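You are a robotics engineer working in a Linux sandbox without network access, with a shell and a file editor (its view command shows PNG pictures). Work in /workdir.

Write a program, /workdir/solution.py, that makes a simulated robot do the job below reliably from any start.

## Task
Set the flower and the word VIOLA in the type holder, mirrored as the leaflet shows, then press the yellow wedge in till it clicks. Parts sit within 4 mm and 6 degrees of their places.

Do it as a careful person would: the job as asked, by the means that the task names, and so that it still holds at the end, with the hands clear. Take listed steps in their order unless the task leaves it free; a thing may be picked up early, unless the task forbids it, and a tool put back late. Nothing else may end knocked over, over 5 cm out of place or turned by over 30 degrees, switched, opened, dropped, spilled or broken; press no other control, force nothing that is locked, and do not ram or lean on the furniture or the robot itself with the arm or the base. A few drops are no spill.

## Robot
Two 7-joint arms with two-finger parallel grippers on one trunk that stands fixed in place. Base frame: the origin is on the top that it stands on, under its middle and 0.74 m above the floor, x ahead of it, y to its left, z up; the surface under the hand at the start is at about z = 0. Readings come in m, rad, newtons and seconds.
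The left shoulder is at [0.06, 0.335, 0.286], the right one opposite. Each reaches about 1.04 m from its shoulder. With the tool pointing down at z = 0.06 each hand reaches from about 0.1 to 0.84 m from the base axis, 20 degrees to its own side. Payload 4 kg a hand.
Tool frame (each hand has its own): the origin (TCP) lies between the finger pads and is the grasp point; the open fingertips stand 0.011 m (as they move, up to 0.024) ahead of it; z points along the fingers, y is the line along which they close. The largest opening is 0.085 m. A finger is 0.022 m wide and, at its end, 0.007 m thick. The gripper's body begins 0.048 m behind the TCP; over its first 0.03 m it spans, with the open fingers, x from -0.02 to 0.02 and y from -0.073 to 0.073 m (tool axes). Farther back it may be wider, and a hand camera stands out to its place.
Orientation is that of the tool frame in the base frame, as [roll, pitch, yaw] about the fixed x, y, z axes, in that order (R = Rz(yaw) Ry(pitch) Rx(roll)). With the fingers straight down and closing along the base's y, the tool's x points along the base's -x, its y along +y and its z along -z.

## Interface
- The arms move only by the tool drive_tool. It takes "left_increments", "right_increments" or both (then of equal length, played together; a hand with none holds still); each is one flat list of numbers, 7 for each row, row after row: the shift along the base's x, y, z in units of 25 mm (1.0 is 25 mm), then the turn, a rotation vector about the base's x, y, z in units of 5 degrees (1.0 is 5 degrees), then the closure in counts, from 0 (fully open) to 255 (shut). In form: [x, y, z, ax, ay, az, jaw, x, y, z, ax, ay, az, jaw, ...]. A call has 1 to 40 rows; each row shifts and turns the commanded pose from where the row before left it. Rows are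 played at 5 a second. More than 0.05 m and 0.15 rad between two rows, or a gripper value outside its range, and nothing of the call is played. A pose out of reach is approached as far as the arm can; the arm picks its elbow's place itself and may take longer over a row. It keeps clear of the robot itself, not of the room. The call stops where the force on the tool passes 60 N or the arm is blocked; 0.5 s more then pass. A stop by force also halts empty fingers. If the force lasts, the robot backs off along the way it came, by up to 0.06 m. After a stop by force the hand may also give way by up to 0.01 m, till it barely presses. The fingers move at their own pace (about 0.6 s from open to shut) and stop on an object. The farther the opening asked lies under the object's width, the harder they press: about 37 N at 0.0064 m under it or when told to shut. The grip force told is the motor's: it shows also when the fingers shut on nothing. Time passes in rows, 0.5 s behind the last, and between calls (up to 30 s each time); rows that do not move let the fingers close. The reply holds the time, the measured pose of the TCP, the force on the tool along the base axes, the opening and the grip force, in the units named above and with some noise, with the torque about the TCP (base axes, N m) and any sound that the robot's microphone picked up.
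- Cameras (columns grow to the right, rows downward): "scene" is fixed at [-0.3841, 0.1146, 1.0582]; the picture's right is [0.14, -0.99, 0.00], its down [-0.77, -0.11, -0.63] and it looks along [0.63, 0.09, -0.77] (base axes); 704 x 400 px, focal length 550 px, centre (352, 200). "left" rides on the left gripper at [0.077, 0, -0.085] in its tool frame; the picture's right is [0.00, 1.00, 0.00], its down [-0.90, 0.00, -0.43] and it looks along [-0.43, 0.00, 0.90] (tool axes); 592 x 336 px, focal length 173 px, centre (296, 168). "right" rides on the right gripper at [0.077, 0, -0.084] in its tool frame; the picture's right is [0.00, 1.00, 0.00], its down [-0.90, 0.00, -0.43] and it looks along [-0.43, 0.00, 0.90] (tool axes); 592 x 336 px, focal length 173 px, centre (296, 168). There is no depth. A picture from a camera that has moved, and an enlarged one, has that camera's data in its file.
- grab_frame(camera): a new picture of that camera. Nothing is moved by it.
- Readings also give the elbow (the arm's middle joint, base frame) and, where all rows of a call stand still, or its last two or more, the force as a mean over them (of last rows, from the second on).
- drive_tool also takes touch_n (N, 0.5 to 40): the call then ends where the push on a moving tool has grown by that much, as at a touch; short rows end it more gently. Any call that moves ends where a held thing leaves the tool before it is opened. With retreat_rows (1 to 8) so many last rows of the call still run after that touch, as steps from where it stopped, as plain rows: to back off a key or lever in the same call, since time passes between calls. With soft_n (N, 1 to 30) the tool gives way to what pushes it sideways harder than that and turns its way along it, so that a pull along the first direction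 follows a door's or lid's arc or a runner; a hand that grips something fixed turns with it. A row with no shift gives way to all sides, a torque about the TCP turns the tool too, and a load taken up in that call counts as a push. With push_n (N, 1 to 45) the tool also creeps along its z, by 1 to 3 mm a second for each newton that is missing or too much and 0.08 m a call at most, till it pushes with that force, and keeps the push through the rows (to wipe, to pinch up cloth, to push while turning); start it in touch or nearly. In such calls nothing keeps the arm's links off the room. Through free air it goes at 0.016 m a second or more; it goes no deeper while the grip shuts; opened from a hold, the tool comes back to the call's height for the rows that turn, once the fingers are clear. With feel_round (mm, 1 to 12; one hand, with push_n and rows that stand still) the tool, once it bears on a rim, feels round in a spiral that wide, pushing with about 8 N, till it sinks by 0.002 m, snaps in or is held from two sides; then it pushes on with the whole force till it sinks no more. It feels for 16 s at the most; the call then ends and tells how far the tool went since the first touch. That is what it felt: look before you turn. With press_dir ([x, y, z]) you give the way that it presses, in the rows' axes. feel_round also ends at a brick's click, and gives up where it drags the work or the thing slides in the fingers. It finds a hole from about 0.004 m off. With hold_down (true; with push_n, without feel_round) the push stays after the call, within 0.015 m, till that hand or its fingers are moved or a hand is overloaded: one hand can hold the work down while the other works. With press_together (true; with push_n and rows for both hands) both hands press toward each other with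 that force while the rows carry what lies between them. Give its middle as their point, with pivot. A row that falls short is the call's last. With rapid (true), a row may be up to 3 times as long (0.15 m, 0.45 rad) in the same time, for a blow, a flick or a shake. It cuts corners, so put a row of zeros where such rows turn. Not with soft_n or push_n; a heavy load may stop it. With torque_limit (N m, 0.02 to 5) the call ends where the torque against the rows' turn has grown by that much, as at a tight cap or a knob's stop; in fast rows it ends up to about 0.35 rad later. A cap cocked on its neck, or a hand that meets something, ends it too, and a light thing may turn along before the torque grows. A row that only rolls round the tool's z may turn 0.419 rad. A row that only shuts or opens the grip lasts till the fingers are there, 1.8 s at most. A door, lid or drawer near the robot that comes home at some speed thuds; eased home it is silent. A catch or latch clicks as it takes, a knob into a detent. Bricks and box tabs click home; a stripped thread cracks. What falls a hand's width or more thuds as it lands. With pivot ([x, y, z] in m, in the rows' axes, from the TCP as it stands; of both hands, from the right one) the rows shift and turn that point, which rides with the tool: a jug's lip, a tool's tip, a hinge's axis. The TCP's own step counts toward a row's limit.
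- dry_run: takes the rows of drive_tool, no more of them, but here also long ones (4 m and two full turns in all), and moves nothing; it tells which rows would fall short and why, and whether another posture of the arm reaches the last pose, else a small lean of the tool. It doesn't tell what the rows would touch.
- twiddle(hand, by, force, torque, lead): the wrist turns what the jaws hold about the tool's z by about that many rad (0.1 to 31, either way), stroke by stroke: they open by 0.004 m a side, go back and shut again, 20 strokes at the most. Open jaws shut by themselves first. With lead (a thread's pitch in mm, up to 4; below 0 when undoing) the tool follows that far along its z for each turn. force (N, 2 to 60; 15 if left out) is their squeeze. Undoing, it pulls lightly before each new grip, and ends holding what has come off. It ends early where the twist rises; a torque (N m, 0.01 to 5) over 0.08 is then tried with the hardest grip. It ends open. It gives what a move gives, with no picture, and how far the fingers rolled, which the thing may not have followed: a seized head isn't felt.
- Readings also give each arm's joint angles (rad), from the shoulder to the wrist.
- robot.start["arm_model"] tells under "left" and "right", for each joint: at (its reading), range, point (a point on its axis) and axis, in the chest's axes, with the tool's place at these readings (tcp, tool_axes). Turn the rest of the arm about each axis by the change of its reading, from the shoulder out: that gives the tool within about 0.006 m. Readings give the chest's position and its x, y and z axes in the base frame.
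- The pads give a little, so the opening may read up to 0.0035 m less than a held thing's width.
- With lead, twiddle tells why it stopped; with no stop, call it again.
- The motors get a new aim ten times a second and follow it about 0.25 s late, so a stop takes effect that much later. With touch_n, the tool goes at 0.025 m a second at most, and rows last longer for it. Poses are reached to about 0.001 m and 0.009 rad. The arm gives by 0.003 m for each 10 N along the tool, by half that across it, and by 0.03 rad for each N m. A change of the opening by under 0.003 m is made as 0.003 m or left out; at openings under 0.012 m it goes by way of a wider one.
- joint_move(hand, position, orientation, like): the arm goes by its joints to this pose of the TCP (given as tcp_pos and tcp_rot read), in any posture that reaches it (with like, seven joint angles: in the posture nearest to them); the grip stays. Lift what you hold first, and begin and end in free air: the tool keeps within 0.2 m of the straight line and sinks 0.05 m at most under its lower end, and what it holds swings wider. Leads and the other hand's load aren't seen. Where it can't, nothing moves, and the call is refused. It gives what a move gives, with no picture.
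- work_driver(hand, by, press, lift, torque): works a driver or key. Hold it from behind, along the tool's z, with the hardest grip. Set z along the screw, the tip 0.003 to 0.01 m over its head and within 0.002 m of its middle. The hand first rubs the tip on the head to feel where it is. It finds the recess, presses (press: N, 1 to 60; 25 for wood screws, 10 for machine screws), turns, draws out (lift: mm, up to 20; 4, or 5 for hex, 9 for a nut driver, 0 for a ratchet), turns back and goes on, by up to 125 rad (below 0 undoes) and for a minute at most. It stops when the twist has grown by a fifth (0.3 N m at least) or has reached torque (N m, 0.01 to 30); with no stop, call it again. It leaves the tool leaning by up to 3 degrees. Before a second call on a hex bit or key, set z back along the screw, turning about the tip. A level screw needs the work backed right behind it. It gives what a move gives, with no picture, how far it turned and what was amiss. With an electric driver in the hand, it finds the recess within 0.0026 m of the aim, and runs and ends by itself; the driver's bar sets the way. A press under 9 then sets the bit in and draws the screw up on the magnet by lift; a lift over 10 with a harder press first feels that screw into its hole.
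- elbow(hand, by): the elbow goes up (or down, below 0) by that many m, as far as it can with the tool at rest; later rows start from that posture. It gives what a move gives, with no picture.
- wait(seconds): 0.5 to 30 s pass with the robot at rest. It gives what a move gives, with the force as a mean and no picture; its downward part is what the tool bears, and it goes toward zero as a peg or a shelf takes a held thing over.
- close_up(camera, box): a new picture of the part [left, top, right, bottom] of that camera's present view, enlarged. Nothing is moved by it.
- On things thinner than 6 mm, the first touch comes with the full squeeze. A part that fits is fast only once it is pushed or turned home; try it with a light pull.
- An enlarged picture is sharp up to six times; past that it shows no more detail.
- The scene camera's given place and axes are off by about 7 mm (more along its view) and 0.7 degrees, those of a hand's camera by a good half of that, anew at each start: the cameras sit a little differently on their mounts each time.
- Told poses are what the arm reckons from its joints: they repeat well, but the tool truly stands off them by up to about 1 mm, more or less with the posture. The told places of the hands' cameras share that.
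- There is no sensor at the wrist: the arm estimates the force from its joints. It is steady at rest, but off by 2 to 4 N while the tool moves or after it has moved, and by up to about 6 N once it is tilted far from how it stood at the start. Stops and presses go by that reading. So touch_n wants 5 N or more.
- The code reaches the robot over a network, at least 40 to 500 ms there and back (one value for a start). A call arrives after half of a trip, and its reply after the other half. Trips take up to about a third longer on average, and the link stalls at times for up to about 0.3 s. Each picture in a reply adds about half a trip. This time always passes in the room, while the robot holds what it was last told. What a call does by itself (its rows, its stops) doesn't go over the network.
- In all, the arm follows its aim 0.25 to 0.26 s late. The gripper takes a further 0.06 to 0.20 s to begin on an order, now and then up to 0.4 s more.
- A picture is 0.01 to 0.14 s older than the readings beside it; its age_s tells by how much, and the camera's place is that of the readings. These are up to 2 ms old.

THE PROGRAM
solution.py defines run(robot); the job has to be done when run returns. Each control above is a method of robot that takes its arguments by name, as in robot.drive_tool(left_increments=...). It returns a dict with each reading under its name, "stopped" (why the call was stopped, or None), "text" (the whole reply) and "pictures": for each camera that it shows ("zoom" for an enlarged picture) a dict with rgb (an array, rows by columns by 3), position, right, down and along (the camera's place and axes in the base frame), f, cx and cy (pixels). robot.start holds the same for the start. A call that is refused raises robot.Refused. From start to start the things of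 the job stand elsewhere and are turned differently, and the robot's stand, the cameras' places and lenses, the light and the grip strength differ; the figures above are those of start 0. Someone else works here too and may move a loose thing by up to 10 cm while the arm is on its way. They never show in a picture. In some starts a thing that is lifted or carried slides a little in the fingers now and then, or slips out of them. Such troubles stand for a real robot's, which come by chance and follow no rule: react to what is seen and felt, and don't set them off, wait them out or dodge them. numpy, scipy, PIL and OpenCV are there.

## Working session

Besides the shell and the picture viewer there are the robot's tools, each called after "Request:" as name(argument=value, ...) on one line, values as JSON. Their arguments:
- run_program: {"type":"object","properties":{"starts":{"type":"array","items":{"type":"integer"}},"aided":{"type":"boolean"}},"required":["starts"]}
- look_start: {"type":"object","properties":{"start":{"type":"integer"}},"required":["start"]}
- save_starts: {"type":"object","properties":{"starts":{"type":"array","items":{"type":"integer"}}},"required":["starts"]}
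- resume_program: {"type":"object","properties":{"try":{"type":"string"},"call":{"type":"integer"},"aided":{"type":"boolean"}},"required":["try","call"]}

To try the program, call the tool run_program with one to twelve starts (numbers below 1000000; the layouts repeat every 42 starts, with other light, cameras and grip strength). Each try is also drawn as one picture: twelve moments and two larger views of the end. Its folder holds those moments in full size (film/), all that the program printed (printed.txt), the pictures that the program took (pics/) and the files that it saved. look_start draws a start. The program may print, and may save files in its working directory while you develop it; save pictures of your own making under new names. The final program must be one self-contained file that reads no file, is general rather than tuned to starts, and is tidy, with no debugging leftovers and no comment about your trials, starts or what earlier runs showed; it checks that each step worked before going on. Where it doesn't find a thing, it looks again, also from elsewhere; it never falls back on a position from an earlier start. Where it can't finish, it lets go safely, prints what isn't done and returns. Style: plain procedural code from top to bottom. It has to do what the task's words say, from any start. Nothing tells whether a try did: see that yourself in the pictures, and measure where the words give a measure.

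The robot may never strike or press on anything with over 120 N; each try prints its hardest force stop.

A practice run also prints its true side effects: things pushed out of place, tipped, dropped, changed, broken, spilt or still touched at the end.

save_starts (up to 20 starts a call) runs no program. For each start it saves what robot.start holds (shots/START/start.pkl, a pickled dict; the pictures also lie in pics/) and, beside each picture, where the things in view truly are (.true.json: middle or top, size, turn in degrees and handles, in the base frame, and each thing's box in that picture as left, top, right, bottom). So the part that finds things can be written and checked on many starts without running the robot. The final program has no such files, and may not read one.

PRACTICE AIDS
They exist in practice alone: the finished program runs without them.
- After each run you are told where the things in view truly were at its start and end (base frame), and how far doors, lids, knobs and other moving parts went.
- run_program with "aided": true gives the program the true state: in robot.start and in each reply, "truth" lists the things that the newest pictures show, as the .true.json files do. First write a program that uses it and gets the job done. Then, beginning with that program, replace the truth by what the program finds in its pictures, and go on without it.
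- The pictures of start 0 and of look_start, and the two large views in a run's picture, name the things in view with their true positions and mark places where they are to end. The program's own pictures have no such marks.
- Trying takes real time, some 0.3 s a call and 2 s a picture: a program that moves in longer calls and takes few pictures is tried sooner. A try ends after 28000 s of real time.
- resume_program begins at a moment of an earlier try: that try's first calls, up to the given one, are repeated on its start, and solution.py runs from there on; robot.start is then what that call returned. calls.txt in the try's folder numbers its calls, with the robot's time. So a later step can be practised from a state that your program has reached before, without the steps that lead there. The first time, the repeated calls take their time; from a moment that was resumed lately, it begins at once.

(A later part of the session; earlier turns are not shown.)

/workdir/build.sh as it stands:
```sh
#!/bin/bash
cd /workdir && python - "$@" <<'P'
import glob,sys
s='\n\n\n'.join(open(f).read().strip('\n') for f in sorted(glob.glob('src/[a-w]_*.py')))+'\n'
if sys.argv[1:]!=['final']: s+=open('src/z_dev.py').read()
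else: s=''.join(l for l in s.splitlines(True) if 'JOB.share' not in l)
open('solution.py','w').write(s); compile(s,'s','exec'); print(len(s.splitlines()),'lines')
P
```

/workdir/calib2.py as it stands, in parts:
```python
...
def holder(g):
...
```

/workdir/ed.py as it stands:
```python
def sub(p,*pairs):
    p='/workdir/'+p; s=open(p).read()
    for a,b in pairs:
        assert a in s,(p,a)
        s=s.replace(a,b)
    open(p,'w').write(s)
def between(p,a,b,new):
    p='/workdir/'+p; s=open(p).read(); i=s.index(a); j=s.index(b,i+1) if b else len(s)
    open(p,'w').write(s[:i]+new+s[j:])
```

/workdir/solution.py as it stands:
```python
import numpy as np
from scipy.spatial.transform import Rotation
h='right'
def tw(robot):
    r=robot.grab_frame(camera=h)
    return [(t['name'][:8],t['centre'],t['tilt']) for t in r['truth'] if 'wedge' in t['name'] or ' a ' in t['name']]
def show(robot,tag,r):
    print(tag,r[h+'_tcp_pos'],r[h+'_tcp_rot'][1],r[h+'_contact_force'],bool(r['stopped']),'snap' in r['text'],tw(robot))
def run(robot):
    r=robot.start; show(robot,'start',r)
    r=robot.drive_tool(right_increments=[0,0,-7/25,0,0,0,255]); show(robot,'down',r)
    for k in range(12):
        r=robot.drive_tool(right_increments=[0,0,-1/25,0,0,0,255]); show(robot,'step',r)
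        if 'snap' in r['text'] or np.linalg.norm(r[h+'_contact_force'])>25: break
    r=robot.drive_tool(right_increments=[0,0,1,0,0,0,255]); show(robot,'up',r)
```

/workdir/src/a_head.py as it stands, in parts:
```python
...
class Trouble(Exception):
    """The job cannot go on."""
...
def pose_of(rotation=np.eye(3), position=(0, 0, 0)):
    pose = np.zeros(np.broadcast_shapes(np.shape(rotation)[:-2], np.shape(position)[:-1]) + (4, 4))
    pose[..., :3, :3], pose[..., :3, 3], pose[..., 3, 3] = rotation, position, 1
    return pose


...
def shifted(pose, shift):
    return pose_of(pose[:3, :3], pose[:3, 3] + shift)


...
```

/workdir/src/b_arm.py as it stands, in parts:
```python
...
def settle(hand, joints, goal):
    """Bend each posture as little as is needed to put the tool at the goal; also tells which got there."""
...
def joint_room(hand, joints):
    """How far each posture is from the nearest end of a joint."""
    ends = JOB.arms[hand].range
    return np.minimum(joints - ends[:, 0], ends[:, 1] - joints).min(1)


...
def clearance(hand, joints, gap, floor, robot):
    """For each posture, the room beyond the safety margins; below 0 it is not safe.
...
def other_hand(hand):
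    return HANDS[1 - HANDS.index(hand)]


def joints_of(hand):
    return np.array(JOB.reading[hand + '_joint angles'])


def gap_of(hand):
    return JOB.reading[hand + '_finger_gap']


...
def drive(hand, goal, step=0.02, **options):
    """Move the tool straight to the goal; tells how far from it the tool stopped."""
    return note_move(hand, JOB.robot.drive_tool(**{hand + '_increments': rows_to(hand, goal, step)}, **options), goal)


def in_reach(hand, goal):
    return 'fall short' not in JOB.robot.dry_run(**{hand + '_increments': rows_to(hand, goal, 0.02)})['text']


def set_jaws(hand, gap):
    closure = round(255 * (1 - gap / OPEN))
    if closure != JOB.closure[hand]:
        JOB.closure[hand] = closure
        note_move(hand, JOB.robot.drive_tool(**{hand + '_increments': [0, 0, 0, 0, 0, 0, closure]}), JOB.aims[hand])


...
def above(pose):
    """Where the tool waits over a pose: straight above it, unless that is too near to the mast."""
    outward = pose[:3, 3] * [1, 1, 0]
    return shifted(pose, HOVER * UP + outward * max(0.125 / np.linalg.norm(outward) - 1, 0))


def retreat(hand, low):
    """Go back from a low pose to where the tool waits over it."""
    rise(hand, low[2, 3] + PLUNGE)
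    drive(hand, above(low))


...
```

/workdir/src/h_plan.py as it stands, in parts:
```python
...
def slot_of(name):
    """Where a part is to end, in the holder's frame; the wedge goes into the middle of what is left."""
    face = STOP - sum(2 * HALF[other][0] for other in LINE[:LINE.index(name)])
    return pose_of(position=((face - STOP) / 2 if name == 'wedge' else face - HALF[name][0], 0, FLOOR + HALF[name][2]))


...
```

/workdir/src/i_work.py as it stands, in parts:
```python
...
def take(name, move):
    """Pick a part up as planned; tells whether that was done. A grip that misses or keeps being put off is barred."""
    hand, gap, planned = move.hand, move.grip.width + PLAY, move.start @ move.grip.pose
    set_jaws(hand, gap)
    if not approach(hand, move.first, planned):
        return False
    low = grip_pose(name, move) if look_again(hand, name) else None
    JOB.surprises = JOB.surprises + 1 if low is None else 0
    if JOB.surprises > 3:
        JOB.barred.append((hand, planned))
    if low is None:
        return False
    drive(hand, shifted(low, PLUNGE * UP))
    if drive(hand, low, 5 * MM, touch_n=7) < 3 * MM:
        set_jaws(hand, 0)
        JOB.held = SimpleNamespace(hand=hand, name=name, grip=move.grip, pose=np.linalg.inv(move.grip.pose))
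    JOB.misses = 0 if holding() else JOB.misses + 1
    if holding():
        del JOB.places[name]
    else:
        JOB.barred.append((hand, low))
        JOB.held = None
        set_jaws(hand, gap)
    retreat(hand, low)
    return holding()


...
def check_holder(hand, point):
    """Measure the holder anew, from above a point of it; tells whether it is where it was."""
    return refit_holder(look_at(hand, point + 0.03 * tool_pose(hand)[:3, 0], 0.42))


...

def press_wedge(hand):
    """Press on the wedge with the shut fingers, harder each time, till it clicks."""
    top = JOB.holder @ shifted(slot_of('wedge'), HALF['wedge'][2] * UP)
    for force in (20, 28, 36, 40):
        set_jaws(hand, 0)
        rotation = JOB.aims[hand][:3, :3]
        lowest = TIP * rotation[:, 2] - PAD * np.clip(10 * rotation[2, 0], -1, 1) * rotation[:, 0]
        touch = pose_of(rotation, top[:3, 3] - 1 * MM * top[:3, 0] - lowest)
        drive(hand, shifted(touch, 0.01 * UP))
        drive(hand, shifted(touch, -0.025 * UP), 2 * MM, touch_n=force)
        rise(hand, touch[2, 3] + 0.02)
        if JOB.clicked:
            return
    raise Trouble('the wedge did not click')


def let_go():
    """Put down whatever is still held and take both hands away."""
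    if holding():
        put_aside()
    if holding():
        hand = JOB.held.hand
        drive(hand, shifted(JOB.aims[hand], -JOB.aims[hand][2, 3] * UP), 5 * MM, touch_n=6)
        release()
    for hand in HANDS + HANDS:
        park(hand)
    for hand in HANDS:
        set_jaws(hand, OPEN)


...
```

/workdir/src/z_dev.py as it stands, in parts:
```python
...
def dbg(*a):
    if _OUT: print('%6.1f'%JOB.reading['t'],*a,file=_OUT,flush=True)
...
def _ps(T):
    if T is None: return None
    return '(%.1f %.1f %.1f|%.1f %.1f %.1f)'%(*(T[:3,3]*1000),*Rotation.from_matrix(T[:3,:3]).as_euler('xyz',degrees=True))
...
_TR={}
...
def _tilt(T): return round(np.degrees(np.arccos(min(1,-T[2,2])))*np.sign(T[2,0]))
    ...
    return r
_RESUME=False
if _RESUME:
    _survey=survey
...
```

```bash
cd /workdir && cat > tmp/probe.py <<'P'
import numpy as np
h='right'
def tw(robot):
    r=robot.grab_frame(camera=h)
    return [(t['centre'],t['tilt']) for t in r['truth'] if 'wedge' in t['name']]
def show(robot,tag,r):
    print(tag,r[h+'_tcp_pos'],r[h+'_tcp_rot'][1],r[h+'_contact_force'],bool(r['stopped']),'snap' in r['text'],tw(robot))
def run(robot):
    DY,TURN=PARAMS
    r=robot.drive_tool(right_increments=[0,DY/50,0,TURN/10,0,0,255]*2); show(robot,'there',r)
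    r=robot.drive_tool(right_increments=[0,0,-2/25,0,0,0,255]*18,touch_n=20); show(robot,'press',r)
    r=robot.drive_tool(right_increments=[0,0,1,0,0,0,255]); show(robot,'up',r)
P
sed 's/PARAMS/-3,0/' tmp/probe.py > solution.py
```

```text
(no output)
```

Request:
resume_program(try="043_start2029", call=234, aided=true)

```text
start 2029: the program ran to its end; ended at 368 s after 6 calls; force stops 0; side effects: none; picture: runs/049_start2029/film.png
truly, at the start (base frame, m): type holder middle [0.188, 0.08, 0.014], turned -90.0 degrees; flower block middle [0.257, 0.054, 0.013], turned 15.0 degrees; letter v block middle [0.336, 0.23, 0.013], turned 173.0 degrees; letter i block middle [0.108, 0.014, 0.013], turned 176.0 degrees; letter o block middle [0.219, 0.246, 0.013], turned 80.0 degrees; letter l block middle [0.369, -0.05, 0.013], turned 4.0 degrees; letter a block middle [0.263, -0.106, 0.013], turned 10.0 degrees; yellow wedge middle [0.208, 0.359, 0.008], turned 0.0 degrees; leaflet middle [0.544, -0.004, 0.133], turned -104.0 degrees; letter f block middle [0.178, -0.13, 0.013], turned -96.0 degrees; letter t block middle [0.178, 0.29, 0.013], turned -86.0 degrees
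truly, at the end (base frame, m): type holder middle [0.188, 0.08, 0.014], turned -90.0 degrees; flower block middle [0.188, 0.024, 0.029], turned -90.0 degrees; letter v block middle [0.188, 0.045, 0.029], turned -90.0 degrees; letter i block middle [0.188, 0.062, 0.029], turned 90.0 degrees; letter o block middle [0.188, 0.079, 0.029], turned 90.0 degrees; letter l block middle [0.188, 0.099, 0.029], turned -90.0 degrees; letter a block middle [0.188, 0.118, 0.029], turned -90.0 degrees; yellow wedge middle [0.188, 0.137, 0.032], turned -90.0 degrees; letter t block middle [0.178, 0.29, 0.013], turned -86.0 degrees; letter f block middle [0.178, -0.13, 0.013], turned -96.0 degrees; leaflet middle [0.544, -0.004, 0.133], turned -104.0 degrees
there [0.1878, 0.1446, 0.0805] -0.122 [0.1, 0.1, -1.7] False False [([0.188, 0.137, 0.032], 0)]
press [0.1882, 0.1499, 0.0723] -0.135 [-0.2, -0.6, 2.0] True False [([0.188, 0.137, 0.032], 1)]
up [0.1883, 0.1486, 0.0962] -0.135 [-1.0, -1.2, -0.3] False False [([0.188, 0.137, 0.032], 0)]
```

```bash
cd /workdir && sed 's/PARAMS/-7,0/' tmp/probe.py > solution.py
```

```text
(no output)
```

Request:
resume_program(try="043_start2029", call=234, aided=true)

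```text
start 2029: the program ran to its end; ended at 367 s after 6 calls; force stops 0; side effects: none; picture: runs/050_start2029/film.png
truly, at the start (base frame, m): type holder middle [0.188, 0.08, 0.014], turned -90.0 degrees; flower block middle [0.257, 0.054, 0.013], turned 15.0 degrees; letter v block middle [0.336, 0.23, 0.013], turned 173.0 degrees; letter i block middle [0.108, 0.014, 0.013], turned 176.0 degrees; letter o block middle [0.219, 0.246, 0.013], turned 80.0 degrees; letter l block middle [0.369, -0.05, 0.013], turned 4.0 degrees; letter a block middle [0.263, -0.106, 0.013], turned 10.0 degrees; yellow wedge middle [0.208, 0.359, 0.008], turned 0.0 degrees; leaflet middle [0.544, -0.004, 0.133], turned -104.0 degrees; letter f block middle [0.178, -0.13, 0.013], turned -96.0 degrees; letter t block middle [0.178, 0.29, 0.013], turned -86.0 degrees
truly, at the end (base frame, m): type holder middle [0.188, 0.08, 0.014], turned -90.0 degrees; flower block middle [0.188, 0.024, 0.029], turned -90.0 degrees; letter v block middle [0.188, 0.045, 0.029], turned -90.0 degrees; letter i block middle [0.188, 0.062, 0.029], turned 90.0 degrees; letter o block middle [0.188, 0.079, 0.029], turned 90.0 degrees; letter l block middle [0.188, 0.099, 0.029], turned -90.0 degrees; letter a block middle [0.188, 0.118, 0.029], turned -90.0 degrees; yellow wedge middle [0.188, 0.139, 0.031], turned -90.0 degrees; letter t block middle [0.178, 0.29, 0.013], turned -86.0 degrees; letter f block middle [0.178, -0.13, 0.013], turned -96.0 degrees; leaflet middle [0.544, -0.004, 0.133], turned -104.0 degrees
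there [0.1884, 0.1402, 0.0803] -0.122 [0.5, 0.2, -1.8] False False [([0.188, 0.137, 0.032], 0)]
press [0.1879, 0.1412, 0.0712] -0.122 [-0.7, 0.7, 0.6] True True [([0.188, 0.139, 0.031], 0)]
up [0.188, 0.1398, 0.096] -0.124 [-0.4, 0.0, -1.0] False False [([0.188, 0.139, 0.031], 0)]
```

```bash
cd /workdir && sed 's/PARAMS/-7,-7/' tmp/probe.py > solution.py
```

```text
(no output)
```

Request:
resume_program(try="043_start2029", call=234, aided=true)

```text
start 2029: the program ran to its end; ended at 368 s after 6 calls; force stops 0; side effects: none; picture: runs/051_start2029/film.png
truly, at the start (base frame, m): type holder middle [0.188, 0.08, 0.014], turned -90.0 degrees; flower block middle [0.257, 0.054, 0.013], turned 15.0 degrees; letter v block middle [0.336, 0.23, 0.013], turned 173.0 degrees; letter i block middle [0.108, 0.014, 0.013], turned 176.0 degrees; letter o block middle [0.219, 0.246, 0.013], turned 80.0 degrees; letter l block middle [0.369, -0.05, 0.013], turned 4.0 degrees; letter a block middle [0.263, -0.106, 0.013], turned 10.0 degrees; yellow wedge middle [0.208, 0.359, 0.008], turned 0.0 degrees; leaflet middle [0.544, -0.004, 0.133], turned -104.0 degrees; letter f block middle [0.178, -0.13, 0.013], turned -96.0 degrees; letter t block middle [0.178, 0.29, 0.013], turned -86.0 degrees
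truly, at the end (base frame, m): type holder middle [0.188, 0.08, 0.014], turned -90.0 degrees; flower block middle [0.188, 0.024, 0.029], turned -90.0 degrees; letter v block middle [0.188, 0.045, 0.029], turned -90.0 degrees; letter i block middle [0.188, 0.062, 0.029], turned 90.0 degrees; letter o block middle [0.188, 0.079, 0.029], turned 90.0 degrees; letter l block middle [0.188, 0.099, 0.029], turned -90.0 degrees; letter a block middle [0.188, 0.118, 0.029], turned -90.0 degrees; yellow wedge middle [0.188, 0.139, 0.031], turned -90.0 degrees; letter t block middle [0.178, 0.29, 0.013], turned -86.0 degrees; letter f block middle [0.178, -0.13, 0.013], turned -96.0 degrees; leaflet middle [0.544, -0.004, 0.133], turned -104.0 degrees
there [0.1881, 0.1406, 0.0806] -0.002 [0.3, -0.2, -0.6] False False [([0.188, 0.137, 0.032], 0)]
press [0.1878, 0.1411, 0.0698] -0.002 [-1.0, -0.5, -0.1] True True [([0.188, 0.139, 0.031], 0)]
up [0.1881, 0.1403, 0.0946] -0.003 [-1.2, -1.0, -0.5] False False [([0.188, 0.139, 0.031], 0)]
```

```bash
cd /workdir && cat src/h_plan.py; grep -v 'tilt -\?0 \|tilt 3 ' a.txt
```

```text
# ---------------------------------------------------------------- planning a move

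def slot_of(name):
    """Where a part is to end, in the holder's frame; the wedge goes into the middle of what is left."""
    face = STOP - sum(2 * HALF[other][0] for other in LINE[:LINE.index(name)])
    return pose_of(position=((face - STOP) / 2 if name == 'wedge' else face - HALF[name][0], 0, FLOOR + HALF[name][2]))


def twins(name, pose):
    """The poses that look the same as this one; of a fallen block the face is not to be relied on."""
    return [pose, pose @ pose_of(about(2, np.pi))] if name in REVERSIBLE or turns_needed(pose) else [pose]


@lru_cache(maxsize=None)
def grips_of(name):
    """The ways to hold a part, each with the tool's pose in the part's frame.

    The pads stay clear of any face that the part may rest on. In a grip that is to set the part,
    they also stay above the holder's walls and off the neighbour.
    """
    half, grips = HALF[name], []
    for across, angle, flip in product((1, 0, 2), np.arange(0, 360, 10) * DEG, (0, np.pi)):
        rotation = [about(2, 90 * DEG), np.eye(3), about(0, 90 * DEG)][across] @ about(1, angle) @ about(2, flip)
        relief = RELIEF if across == 2 and FACES[name] else 0
        tip, (sin, _, cos) = 6 * MM * rotation[:, 2] + relief / 2 * UP, rotation[:, 2] * [1, 1, -1]
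        for down in np.vstack([np.eye(3), -np.eye(3)]):
            if down @ rotation[:, 2] > np.cos(51 * DEG):
                tip -= down * max(tip @ down + PAD * abs(down @ rotation[:, 0]) + 2 * MM - abs(down @ half), 0)
        sets = across == 1 and cos > np.cos(31 * DEG)
        if sets:
            overhang = PAD * cos + 11.5 * MM * max(-sin, 0) / cos + (3 * MM if name == 'wedge' else 1 * MM)
            aside = 0 if name == LINE[0] else min(half[0] - overhang, 0)
            tip = np.array([aside, 0, 12.5 * MM + PAD * abs(sin) - half[2]])
        pose = pose_of(rotation, tip - TIP * rotation[:, 2])
        pad = apply(pose, grid(np.arange(-10.5, 11), [0], np.arange(-10, 23)).reshape(-1, 3) * MM)
        area = (np.abs(pad) < half).all(1).sum()
        if area > 35:
            grips.append(SimpleNamespace(pose=pose, width=2 * half[across] + relief, sets=sets, blind=False,
                                         cost=max(130 - area, 0) / 80))
    return grips


def suits(grip, pose):
    """Whether a grip comes from above, with level jaws and the camera clear of the table, when the part lies so."""
    camera_side, sideways, upward = pose[2, :3] @ grip.pose[:3, :3]
    return abs(sideways) < 0.1 and -upward > np.cos((53 if camera_side > 0 else 43) * DEG)


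def obstacles(name):
    """The holder and all known parts but this one."""
    return [part_solid(*part) for part in known_parts() if part[0] != name] + holder_solids(-1.5 * MM)


def finger_room(name, tool, grip):
    """How near the gripper comes to other things on its way down to a pose, and as it shuts in a blind grip."""
    balls = np.vstack([tool_balls(gap) for gap in [grip.width + PLAY] + [30 * MM, 10 * MM] * grip.blind])
    centres = apply(tool, balls[:, :3]) + np.arange(0, 0.04, 0.006)[:, None, None] * UP
    return (gaps_to(obstacles(name), centres) - balls[:, 3]).min()


def stance(hand, name, pose, grip):
    """The postures, with their costs, from which a hand can come straight down on a part; or None."""
    low, gap = pose @ grip.pose, grip.width + PLAY
    if any(hand == who and close_to(low, where, 12 * MM, 5 * DEG) for who, where in JOB.barred):
        return None
    room = finger_room(name, low, grip)
    high = postures(hand, above(low)) if room > 1.5 * MM else []
    if len(high) == 0:
        return None
    halfway = settle(hand, high, shifted(low, PLUNGE * UP))[0]
    down, there = settle(hand, halfway, low)
    way = np.vstack([high, halfway, down])
    slack = joint_room(hand, way).reshape(3, -1).min(0)
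    free = clearance(hand, way, gap, -1, JOB.parked[other_hand(hand)]).reshape(3, len(high), -1).min((0, 2))
    good = there & (slack > 0.06) & (free > 0) & (np.abs(down - high).max(1) < 0.6)
    lean = np.arccos(np.clip(-low[2, 2], -1, 1)) * (1.5 if low[2, 0] < 0 else 1)
    shoulder, elbow = link_frames(hand, down)[:, (1, 3), 2, 3].T
    costs = (4 * np.maximum(0.3 - slack, 0) + 30 * np.maximum(0.03 - free, 0) - 2 * (elbow - shoulder - 0.42)
             + lean + grip.cost + 150 * max(6 * MM - room, 0) * (not (grip.sets and pose[2, 3] > 0.025)))
    if not good.any():
        return None
    return SimpleNamespace(hand=hand, grip=grip, pose=pose, joints=high[good], costs=costs[good])


def link(pick, drop):
    """The cheapest move made of a stance to take a part and one to put it down."""
    costs = ((pick.costs + 0.1 * np.abs(pick.joints - joints_of(pick.hand)).sum(1))[:, None] + drop.costs
             + 0.15 * np.abs(pick.joints[:, None] - drop.joints).sum(2))
    i, j = np.unravel_index(costs.argmin(), costs.shape)
    return SimpleNamespace(hand=pick.hand, grip=pick.grip, start=pick.pose, goal=drop.pose, first=pick.joints[i],
                           second=drop.joints[j], cost=costs[i, j], sets=False)


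def picks(name, pose, wanted):
    """The stances for taking a part, with the hands and grips that are wanted."""
    for hand, grip, twin in product(HANDS, grips_of(name), twins(name, pose)):
        if (grip.sets or twin is pose) and suits(grip, twin) and wanted(hand, grip):
            yield from filter(None, [stance(hand, name, twin, grip)])


def righter_rests(grip, pose):
    """The ways to put a part down in this grip that leave it nearer to upright than it is."""
    return [turn for turn in resting_turns() if turns_needed(turn) < turns_needed(pose) and suits(grip, turn)]


def free_spots(name, near):
    """Spots of bare table with room all round, the handiest first."""
    spots = grid(np.arange(0.2, 0.61, 0.05), np.arange(-0.5, 0.51, 0.05), [0]).reshape(-1, 3)
    room = np.min([gaps_to(obstacles(name), spots), on_map(JOB.to_thing, spots) + 0.03,
                   on_map(JOB.to_tall, spots) - 0.05, on_map(JOB.to_edge, spots) - 0.02], 0)
    detour = np.linalg.norm(spots - near, axis=1) + np.linalg.norm(spots - JOB.holder[:3, 3], axis=1)
    costs = detour + 2 * np.abs(spots[:, 0] - 0.38) + 40 * np.maximum(0.07 - room, 0)
    return spots[room > 0.05][np.argsort(costs[room > 0.05])]


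def drops(name, pick, rests, spot):
    """The moves that take a part to a spot of the table, resting in one of the given ways."""
    for rest, yaw in product(rests, np.arange(0, 360, 30) * DEG):
        pose = pose_of(about(2, yaw) @ rest, spot + height_of(name, rest) * UP)
        drop = stance(pick.hand, name, pose, pick.grip)
        if drop:
            yield link(pick, drop)


def plan(name):
    """The next move of a part: to its slot if that can be done, else to a spot from where it can go on; or None."""
    def useful(pose):
        if turns_needed(pose):
            return picks(name, pose, lambda hand, grip: righter_rests(grip, pose))
        return picks(name, pose, lambda hand, grip: seats.get((hand, id(grip))))

    def onward_cost(pick):
        return pick.costs.min() + (0 if turns_needed(pick.pose) else seats[pick.hand, id(pick.grip)].costs.min())

    def rests(pick):
        return righter_rests(pick.grip, start) or [turn for turn in resting_turns() if turn[2] @ pick.pose[2, :3] > 0.9]

    start, slot = JOB.places[name], JOB.holder @ slot_of(name)
    seats = {(hand, id(grip)): stance(hand, name, slot, grip) for hand in HANDS for grip in grips_of(name) if grip.sets}
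    if not any(seats.values()):
        return None
    ways = list(useful(start))
    if ways and not turns_needed(start):
        move = min((link(pick, seats[pick.hand, id(pick.grip)]) for pick in ways), key=lambda move: move.cost)
        move.sets = True
        return move
    for ways in (ways, picks(name, start, lambda hand, grip: True)):
        ways, options = sorted(ways, key=lambda pick: pick.costs.min())[:6], []
        for spot in free_spots(name, start[:3, 3])[:50:2]:
            moves = [move for pick in ways for move in drops(name, pick, rests(pick), spot)]
            for move in sorted(moves, key=lambda move: move.cost)[:12]:
                options += [(move.cost + onward_cost(pick), move) for pick in useful(move.goal)]
            if len({id(move) for _, move in options}) > 12:
                break
        if options:
            return min(options, key=lambda option: option[0])[1]
    return None


def blind_grips(name, pose):
    """Wide grips for a part whose turn is not known, each as deep and as central as the things round it allow.

    The jaws rather shut along the y of the pose; after each miss, the other direction is preferred.
    """
    shifts = sorted(product(range(-12, 13, 3), [0], (-10, -5, -1, 2)), key=lambda shift: abs(shift[0]) + shift[2])
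    for quarter, tilt, width in product(range(4), np.arange(-30, 31, 15) * DEG, (45, 36, 28)):
        for shift in shifts:
            tip = pose_of(about(2, quarter * 90 * DEG)) @ pose_of(about(1, np.pi + tilt), np.multiply(shift, MM))
            grip = SimpleNamespace(pose=tip @ pose_of(position=-TIP * UP), width=width * MM, sets=False, blind=True,
                                   cost=(abs(shift[0]) + shift[2] - width) / 8 + 5 * ((quarter + JOB.misses) % 2))
            low, balls = pose @ grip.pose, tool_balls(grip.width + PLAY)
            clear = room_round(apply(low, balls[:, :3]), balls[:, 3], 0).min() > 0
            if clear and finger_room(name, low, grip) > 1.5 * MM:
                yield grip
                break


def plan_rescue(name):
    """A move that only picks up a part which lies askew, square to the holder or, far from it, the table; or None."""
    middle, table = JOB.places[name][:3, 3], np.column_stack([JOB.back, np.cross(UP, JOB.back), UP])
    pose = pose_of(JOB.holder[:3, :3] if gaps_to(holder_solids(), middle[None]) < 0.04 else table, middle)
    ways = filter(None, (stance(hand, name, pose, grip) for grip in blind_grips(name, pose) for hand in HANDS))
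    return min((link(pick, pick) for pick in ways), key=lambda move: move.cost, default=None)
024_start48 off -58.7 z 0.032 0 presses 1  tilt 10 cam 1
024_start49 off -57.0 z 0.032 0 presses 1  tilt -30 cam -1
025_start91 off -56.8 z 0.032 0 presses 1  tilt -30 cam 1
026_start66 off -58.9 z 0.032 0 presses 1  tilt 10 cam 1
026_start84 off -59.5 z 0.032 0 presses 1  tilt 10 cam 1
028_start34 off -59.4 z 0.032 0 presses 1  tilt 7 cam 1
028_start75 off -58.6 z 0.032 0 presses 1  tilt -17 cam -1
028_start76 off -58.7 z 0.032 0 presses 1  tilt 10 cam -1
033_start117 off -58.6 z 0.032 0 presses 1  tilt -17 cam -1
041_start132 off -58.7 z 0.032 0 presses 1  tilt 17 cam 1
041_start133 off -58.4 z 0.032 0 presses 1  tilt -30 cam 1
045_start2029 off -59.0 z 0.032 0 presses 1  tilt -7 cam -1
Counter({1: 92})
```

```bash
cd /workdir && python - <<'P'
from ed import sub
s=open('src/i_work.py').read()
old=s[s.index('def press_wedge(hand):'):s.index('def let_go():')]
new='''def pressing_pose(hand, point):
    """The pose in which the shut fingers touch a point; upright if there is room, since a corner can tip the wedge."""
    now = JOB.aims[hand][:3, :3]
    upright = Rotation.align_vectors([-UP], [now[:, 2]])[0].as_matrix() @ now
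    for rotation in (upright, now):
        lowest = TIP * rotation[:, 2] - PAD * np.clip(10 * rotation[2, 0], -1, 1) * rotation[:, 0]
        low = pose_of(rotation, point - lowest)
        high = settle(hand, joints_of(hand)[None], above(low))[0]
        down, there = settle(hand, high, low)
        way = np.vstack([high, down])
        free = clearance(hand, way, 0, -1, JOB.parked[other_hand(hand)]).min() > 0
        if there[0] and free and joint_room(hand, way).min() > 0.06 and in_reach(hand, low):
            break
    return low


def press_wedge(hand):
    """Press on the wedge with the shut fingers till it clicks, each time harder and on another spot of its top."""
    set_jaws(hand, 0)
    for force, along in ((20, 1), (24, 5), (28, -2), (32, 3), (36, 6), (40, 0)):
        spot = JOB.holder @ shifted(slot_of('wedge'), (along * MM, 0, HALF['wedge'][2]))
        low = pressing_pose(hand, spot[:3, 3])
        drive(hand, shifted(low, 0.01 * UP))
        drive(hand, shifted(low, -0.025 * UP), 2 * MM, touch_n=force)
        retreat(hand, low)
        if JOB.clicked:
            return
        check_holder(hand, spot[:3, 3])
    raise Trouble('the wedge did not click')


'''
open('src/i_work.py','w').write(s.replace(old,new))
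sub('src/z_dev.py',("_RESUME=False\nif","""_BADPRESS=True
_pp=pressing_pose; _np=[]
def pressing_pose(hand,point):
    low=_pp(hand,point); dbg('> pressing',_tilt(JOB.aims[hand]),_tilt(low),_ps(low),[(k,t['centre'],t['tilt']) for k,t in _TR.items() if 'wedge' in k])
    if _BADPRESS and not _np and abs(_tilt(low))<2:
        _np.append(1); R=Rotation.from_rotvec(JOB.holder[:3,1]*7*DEG).as_matrix()@low[:3,:3]
        low=pose_of(R,point-5*MM*JOB.holder[:3,0]-(TIP*R[:,2]-PAD*np.sign(R[2,0])*R[:,0]))
    return low
_RESUME=False
if"""))
P
./build.sh; awk 'length>120' src/[a-w]*.py
```

```text
1646 lines
```

Request:
run_program(starts=[2029,49,91,75,132,133,66,76], aided=true)

```text
start 2029: the program ran to its end; ended at 368 s after 235 calls; force stops 0; side effects: none; picture: runs/052_start2029/film.png
truly, at the start (base frame, m): type holder middle [0.188, 0.08, 0.014], turned -90.0 degrees; flower block middle [0.257, 0.054, 0.013], turned 15.0 degrees; letter v block middle [0.336, 0.23, 0.013], turned 173.0 degrees; letter i block middle [0.108, 0.014, 0.013], turned 176.0 degrees; letter o block middle [0.219, 0.246, 0.013], turned 80.0 degrees; letter l block middle [0.369, -0.05, 0.013], turned 4.0 degrees; letter a block middle [0.263, -0.106, 0.013], turned 10.0 degrees; yellow wedge middle [0.208, 0.359, 0.008], turned 0.0 degrees; leaflet middle [0.544, -0.004, 0.133], turned -104.0 degrees; letter f block middle [0.178, -0.13, 0.013], turned -96.0 degrees; letter t block middle [0.178, 0.29, 0.013], turned -86.0 degrees
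truly, at the end (base frame, m): type holder middle [0.188, 0.08, 0.014], turned -90.0 degrees; flower block middle [0.188, 0.024, 0.029], turned -90.0 degrees; letter v block middle [0.188, 0.045, 0.029], turned -90.0 degrees; letter i block middle [0.188, 0.062, 0.029], turned 90.0 degrees; letter o block middle [0.188, 0.079, 0.029], turned 90.0 degrees; letter l block middle [0.188, 0.099, 0.029], turned -90.0 degrees; letter a block middle [0.188, 0.119, 0.029], turned -90.0 degrees; yellow wedge middle [0.188, 0.139, 0.031], turned -89.0 degrees
The line is set and the wedge has clicked.

start 49: the program ran to its end; ended at 298 s after 215 calls; force stops 0; side effects: none; picture: runs/052_start49/film.png
truly, at the start (base frame, m): type holder middle [0.223, 0.421, 0.014], turned 51.0 degrees; flower block middle [0.298, 0.248, 0.013], turned 70.0 degrees; letter v block middle [0.438, 0.08, 0.013], turned -115.0 degrees; letter i block middle [0.412, 0.221, 0.013], turned -164.0 degrees; letter o block middle [0.349, 0.126, 0.013], turned 6.0 degrees; letter l block middle [0.302, 0.321, 0.013], turned 86.0 degrees; letter a block middle [0.198, 0.123, 0.013], turned 11.0 degrees; yellow wedge middle [0.125, 0.177, 0.008], turned 147.0 degrees; leaflet middle [0.599, 0.02, 0.133], turned -131.0 degrees; letter t block middle [0.437, 0.398, 0.013], turned -131.0 degrees; letter f block middle [0.14, 0.1, 0.013], turned -141.0 degrees
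truly, at the end (base frame, m): type holder middle [0.223, 0.421, 0.014], turned 51.0 degrees; flower block middle [0.258, 0.465, 0.029], turned 51.0 degrees; letter v block middle [0.245, 0.448, 0.029], turned 51.0 degrees; letter i block middle [0.235, 0.435, 0.029], turned -129.0 degrees; letter o block middle [0.224, 0.421, 0.029], turned 51.0 degrees; letter l block middle [0.212, 0.406, 0.029], turned 51.0 degrees; letter a block middle [0.199, 0.391, 0.029], turned 51.0 degrees; yellow wedge middle [0.186, 0.375, 0.031], turned -129.0 degrees
The wedge slipped out of the fingers and is sought again.
The line is set and the wedge has clicked.

start 91: the program ran to its end; ended at 282 s after 214 calls; force stops 0; side effects: none; picture: runs/052_start91/film.png
truly, at the start (base frame, m): type holder middle [0.223, 0.421, 0.014], turned 51.0 degrees; flower block middle [0.298, 0.248, 0.013], turned 69.0 degrees; letter v block middle [0.438, 0.08, 0.013], turned -115.0 degrees; letter i block middle [0.413, 0.22, 0.013], turned -165.0 degrees; letter o block middle [0.349, 0.126, 0.013], turned 6.0 degrees; letter l block middle [0.303, 0.321, 0.013], turned 86.0 degrees; letter a block middle [0.198, 0.122, 0.013], turned 11.0 degrees; yellow wedge middle [0.126, 0.177, 0.008], turned 147.0 degrees; leaflet middle [0.599, 0.02, 0.133], turned -131.0 degrees; letter f block middle [0.14, 0.1, 0.013], turned -141.0 degrees; letter t block middle [0.437, 0.397, 0.013], turned -131.0 degrees
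truly, at the end (base frame, m): type holder middle [0.223, 0.421, 0.014], turned 51.0 degrees; flower block middle [0.258, 0.465, 0.029], turned 51.0 degrees; letter v block middle [0.245, 0.448, 0.029], turned 51.0 degrees; letter i block middle [0.235, 0.435, 0.029], turned -129.0 degrees; letter o block middle [0.224, 0.422, 0.029], turned 51.0 degrees; letter l block middle [0.211, 0.406, 0.029], turned 51.0 degrees; letter a block middle [0.199, 0.391, 0.029], turned 52.0 degrees; yellow wedge middle [0.186, 0.375, 0.031], turned 52.0 degrees
The line is set and the wedge has clicked.

start 75: the program ran to its end; ended at 306 s after 204 calls; force stops 0; side effects: none; picture: runs/052_start75/film.png
truly, at the start (base frame, m): type holder middle [0.305, 0.363, 0.014], turned -37.0 degrees; flower block middle [0.256, 0.133, 0.013], turned -81.0 degrees; letter v block middle [0.423, 0.269, 0.013], turned -126.0 degrees; letter i block middle [0.255, 0.291, 0.013], turned 2.0 degrees; letter o block middle [0.412, 0.191, 0.013], turned -126.0 degrees; letter l block middle [0.134, 0.229, 0.013], turned 19.0 degrees; letter a block middle [0.345, 0.17, 0.013], turned -40.0 degrees; yellow wedge middle [0.494, 0.331, 0.008], turned -142.0 degrees; letter t block middle [0.437, 0.398, 0.013], turned -131.0 degrees; leaflet middle [0.638, 0.054, 0.133], turned -137.0 degrees; letter f block middle [0.14, 0.1, 0.013], turned -141.0 degrees
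truly, at the end (base frame, m): type holder middle [0.305, 0.363, 0.014], turned -37.0 degrees; flower block middle [0.351, 0.329, 0.029], turned -37.0 degrees; letter v block middle [0.333, 0.341, 0.029], turned -37.0 degrees; letter i block middle [0.32, 0.351, 0.029], turned -37.0 degrees; letter o block middle [0.306, 0.362, 0.029], turned -37.0 degrees; letter l block middle [0.29, 0.374, 0.029], turned -37.0 degrees; letter a block middle [0.274, 0.386, 0.029], turned -35.0 degrees; yellow wedge middle [0.258, 0.398, 0.031], turned -36.0 degrees
The line is set and the wedge has clicked.

start 132: the program ran to its end; ended at 331 s after 212 calls; force stops 0; side effects: none; picture: runs/052_start132/film.png
truly, at the start (base frame, m): type holder middle [0.271, 0.225, 0.014], turned -134.0 degrees; flower block middle [0.469, 0.221, 0.013], turned 118.0 degrees; letter v block middle [0.407, 0.186, 0.013], turned -90.0 degrees; letter i block middle [0.187, 0.104, 0.013], turned 70.0 degrees; letter o block middle [0.52, 0.317, 0.013], turned 105.0 degrees; letter l block middle [0.233, 0.052, 0.013], turned -87.0 degrees; letter a block middle [0.326, 0.108, 0.013], turned 13.0 degrees; yellow wedge middle [0.202, 0.295, 0.008], turned 55.0 degrees; leaflet middle [0.516, 0.013, 0.133], turned -143.0 degrees; letter t block middle [0.437, 0.398, 0.013], turned -131.0 degrees; letter f block middle [0.14, 0.1, 0.013], turned -141.0 degrees
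truly, at the end (base frame, m): type holder middle [0.271, 0.225, 0.014], turned -134.0 degrees; flower block middle [0.232, 0.184, 0.029], turned -134.0 degrees; letter v block middle [0.247, 0.199, 0.029], turned -134.0 degrees; letter i block middle [0.259, 0.211, 0.029], turned 46.0 degrees; letter o block middle [0.27, 0.224, 0.029], turned 46.0 degrees; letter l block middle [0.285, 0.239, 0.029], turned -133.0 degrees; letter a block middle [0.298, 0.253, 0.029], turned -134.0 degrees; yellow wedge middle [0.312, 0.267, 0.031], turned -134.0 degrees
The line is set and the wedge has clicked.

start 133: the program ran to its end; ended at 301 s after 202 calls; force stops 0; side effects: none; picture: runs/052_start133/film.png
truly, at the start (base frame, m): type holder middle [0.223, 0.421, 0.014], turned 51.0 degrees; flower block middle [0.298, 0.248, 0.013], turned 69.0 degrees; letter v block middle [0.438, 0.08, 0.013], turned -115.0 degrees; letter i block middle [0.413, 0.22, 0.013], turned -165.0 degrees; letter o block middle [0.349, 0.126, 0.013], turned 6.0 degrees; letter l block middle [0.303, 0.321, 0.013], turned 86.0 degrees; letter a block middle [0.198, 0.122, 0.013], turned 11.0 degrees; yellow wedge middle [0.126, 0.177, 0.008], turned 147.0 degrees; letter t block middle [0.437, 0.397, 0.013], turned -131.0 degrees; leaflet middle [0.599, 0.02, 0.133], turned -131.0 degrees; letter f block middle [0.14, 0.1, 0.013], turned -141.0 degrees
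truly, at the end (base frame, m): type holder middle [0.223, 0.421, 0.014], turned 51.0 degrees; flower block middle [0.259, 0.465, 0.029], turned 51.0 degrees; letter v block middle [0.245, 0.448, 0.029], turned 51.0 degrees; letter i block middle [0.235, 0.435, 0.029], turned -128.0 degrees; letter o block middle [0.224, 0.421, 0.029], turned 52.0 degrees; letter l block middle [0.211, 0.406, 0.029], turned 52.0 degrees; letter a block middle [0.199, 0.391, 0.029], turned 51.0 degrees; yellow wedge middle [0.186, 0.375, 0.031], turned 51.0 degrees
The line is set and the wedge has clicked.

start 66: the program ran to its end; ended at 320 s after 215 calls; force stops 0; side effects: none; picture: runs/052_start66/film.png
truly, at the start (base frame, m): type holder middle [0.314, 0.283, 0.014], turned -129.0 degrees; flower block middle [0.202, 0.349, 0.013], turned 67.0 degrees; letter v block middle [0.263, 0.438, 0.013], turned 123.0 degrees; letter i block middle [0.402, 0.205, 0.013], turned 53.0 degrees; letter o block middle [0.307, 0.14, 0.013], turned 154.0 degrees; letter l block middle [0.299, 0.399, 0.013], turned -93.0 degrees; letter a block middle [0.171, 0.166, 0.013], turned 68.0 degrees; yellow wedge middle [0.351, 0.192, 0.008], turned 136.0 degrees; leaflet middle [0.602, 0.003, 0.133], turned -142.0 degrees; letter t block middle [0.437, 0.398, 0.013], turned -131.0 degrees; letter f block middle [0.14, 0.1, 0.013], turned -141.0 degrees
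truly, at the end (base frame, m): type holder middle [0.314, 0.283, 0.014], turned -129.0 degrees; flower block middle [0.279, 0.239, 0.029], turned -129.0 degrees; letter v block middle [0.292, 0.256, 0.029], turned -129.0 degrees; letter i block middle [0.303, 0.269, 0.029], turned 51.0 degrees; letter o block middle [0.314, 0.282, 0.029], turned -129.0 degrees; letter l block middle [0.326, 0.298, 0.029], turned -129.0 degrees; letter a block middle [0.339, 0.313, 0.029], turned -129.0 degrees; yellow wedge middle [0.352, 0.329, 0.031], turned 51.0 degrees
The line is set and the wedge has clicked.

start 76: the program ran to its end; ended at 325 s after 209 calls; force stops 0; side effects: none; picture: runs/052_start76/film.png
truly, at the start (base frame, m): type holder middle [0.295, 0.242, 0.014], turned -135.0 degrees; flower block middle [0.272, 0.435, 0.013], turned -177.0 degrees; letter v block middle [0.221, 0.298, 0.013], turned -166.0 degrees; letter i block middle [0.398, 0.227, 0.013], turned 179.0 degrees; letter o block middle [0.508, 0.375, 0.013], turned -136.0 degrees; letter l block middle [0.394, 0.168, 0.013], turned -116.0 degrees; letter a block middle [0.246, 0.352, 0.013], turned 164.0 degrees; yellow wedge middle [0.483, 0.202, 0.008], turned -160.0 degrees; leaflet middle [0.594, 0.039, 0.133], turned -144.0 degrees; letter t block middle [0.437, 0.398, 0.013], turned -131.0 degrees; letter f block middle [0.14, 0.1, 0.013], turned -141.0 degrees
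truly, at the end (base frame, m): type holder middle [0.295, 0.242, 0.014], turned -135.0 degrees; flower block middle [0.256, 0.202, 0.029], turned -135.0 degrees; letter v block middle [0.271, 0.217, 0.029], turned -135.0 degrees; letter i block middle [0.283, 0.229, 0.029], turned -135.0 degrees; letter o block middle [0.295, 0.241, 0.029], turned -135.0 degrees; letter l block middle [0.309, 0.255, 0.029], turned -135.0 degrees; letter a block middle [0.323, 0.269, 0.029], turned -135.0 degrees; yellow wedge middle [0.337, 0.284, 0.031], turned 46.0 degrees
The line is set and the wedge has clicked.
```

```bash
cd /workdir && for d in runs/052_*; do echo $d; sed -n '/> press_wedge/,/> inspect/p' $d/out.txt | grep -E "pressing|snap|touch_n|fit_holder|TEXT" | cut -c1-190; done
```

```text
runs/052_start132
 314.3 > pressing 0 0 (310.9 266.7 69.5|180.0 0.0 46.8) [('yellow wedge', [0.312, 0.267, 0.032], 0)]
 315.6    TEXT drive_tool ['heard: snap']
 318.3 drive ('l', 'z45.7', 'err', [0.1, -0.6, 25.1], 'F', [0.4, 1.1, 0.8], 'gap', 0.0, 'STOP', {'touch_n': 20}) 
runs/052_start133
 286.4 > pressing -30 -30 (189.9 378.6 71.9|180.0 30.0 51.5) [('yellow wedge', [0.187, 0.375, 0.032], 0)]
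 287.9    TEXT drive_tool ['heard: snap']
 290.6 drive ('l', 'z46.9', 'err', [1.0, 1.1, 25.3], 'F', [-1.2, 0.5, 2.6], 'gap', 0.0, 'STOP', {'touch_n': 20}) 
runs/052_start2029
 343.2 > pressing 7 0 (188.5 137.5 69.5|-180.0 0.0 90.4) [('yellow wedge', [0.188, 0.139, 0.032], 0)]
 347.9 drive ('r', 'z45.7', 'err', [0.7, 2.6, 26.5], 'F', [0.0, -0.3, 3.4], 'gap', 0.0, 'STOP', {'touch_n': 20}) 
 350.1 fit_holder (np.False_, [0.41, -25.5], '(188.8 80.2 0.0|0.0 -0.0 -89.7)', 'TE(0.8 0.2|0.3) z14.0') 
 350.1 > pressing 7 0 (188.5 133.5 69.5|180.0 0.0 90.4) [('yellow wedge', [0.188, 0.139, 0.032], 0)]
 352.0    TEXT drive_tool ['heard: snap']
 355.0 drive ('r', 'z44.5', 'err', [-0.1, 0.0, 25.4], 'F', [-0.8, -1.7, 0.5], 'gap', 0.0, 'STOP', {'touch_n': 24}) 
runs/052_start49
 279.3 > pressing 30 30 (188.0 377.3 71.8|-179.9 -30.1 -128.9) [('yellow wedge', [0.186, 0.375, 0.032], 0)]
 280.6    TEXT drive_tool ['heard: snap']
 283.1 drive ('l', 'z46.8', 'err', [0.2, 1.3, 25.2], 'F', [1.8, 0.4, 2.1], 'gap', 0.0, 'STOP', {'touch_n': 20}) 
runs/052_start66
 299.3 > pressing 10 0 (348.9 325.9 69.5|-180.0 0.0 -129.1) [('yellow wedge', [0.352, 0.328, 0.032], 0)]
 300.5    TEXT drive_tool ['heard: snap']
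 303.2 drive ('l', 'z45.7', 'err', [-0.5, -0.7, 24.9], 'F', [1.0, 0.6, 1.7], 'gap', 0.0, 'STOP', {'touch_n': 20}) 
runs/052_start75
 285.4 > pressing 17 17 (254.7 400.3 71.7|179.9 -17.4 143.4) [('yellow wedge', [0.259, 0.398, 0.032], 0)]
 286.8    TEXT drive_tool ['heard: snap']
 289.5 drive ('l', 'z46.7', 'err', [0.8, -0.1, 25.5], 'F', [0.7, -2.0, 1.2], 'gap', 0.0, 'STOP', {'touch_n': 20}) 
runs/052_start76
 307.5 > pressing -10 0 (336.6 282.7 69.5|180.0 0.0 46.1) [('yellow wedge', [0.337, 0.283, 0.032], 0)]
 308.9    TEXT drive_tool ['heard: snap']
 311.7 drive ('l', 'z45.7', 'err', [1.2, 0.1, 25.7], 'F', [-1.2, 0.4, -1.2], 'gap', 0.0, 'STOP', {'touch_n': 20}) 
runs/052_start91
 268.8 > pressing -30 -30 (190.3 379.4 71.9|-179.9 29.9 51.6) [('yellow wedge', [0.186, 0.375, 0.032], 0)]
 270.0    TEXT drive_tool ['heard: snap']
 272.5 drive ('l', 'z46.9', 'err', [1.0, 1.0, 25.5], 'F', [0.2, -0.5, -0.3], 'gap', 0.0, 'STOP', {'touch_n': 20}) 
```

```bash
cd /workdir && python - <<'P'
from ed import sub
sub('src/i_work.py',("""    set_jaws(hand, 0)
    for force, along in ((20, 1), (24, 5), (28, -2), (32, 3), (36, 6), (40, 0)):
        spot = JOB.holder @ shifted(slot_of('wedge'), (along * MM, 0, HALF['wedge'][2]))
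        low = pressing_pose(hand, spot[:3, 3])
""","""    gap = gap_of(hand)
    for force, along in ((20, 1), (24, 5), (28, -2), (32, 3), (36, 6), (40, 0)):
        spot = JOB.holder @ shifted(slot_of('wedge'), (along * MM, 0, HALF['wedge'][2]))
        low = pressing_pose(hand, spot[:3, 3])
        set_jaws(hand, 0)
"""),("""            return
        check_holder(hand, spot[:3, 3])
""","""            return
        set_jaws(hand, gap)
        check_holder(hand, spot[:3, 3])
"""),("clearance(hand, way, 0, -1, JOB.parked[other_hand(hand)]).min() > 0","clearance(hand, way, gap_of(hand), -1, JOB.parked[other_hand(hand)]).min() > 0"))
sub('src/z_dev.py',("if _BADPRESS and not _np and abs(_tilt(low))<2:","if _BADPRESS and len(_np)<2 and abs(_tilt(low))<2:"),("point-5*MM*JOB.holder[:3,0]","point-(4+4*len(_np))*MM*JOB.holder[:3,0]"))
P
./build.sh; awk 'length>120' src/[a-w]*.py
```

```text
1648 lines
```

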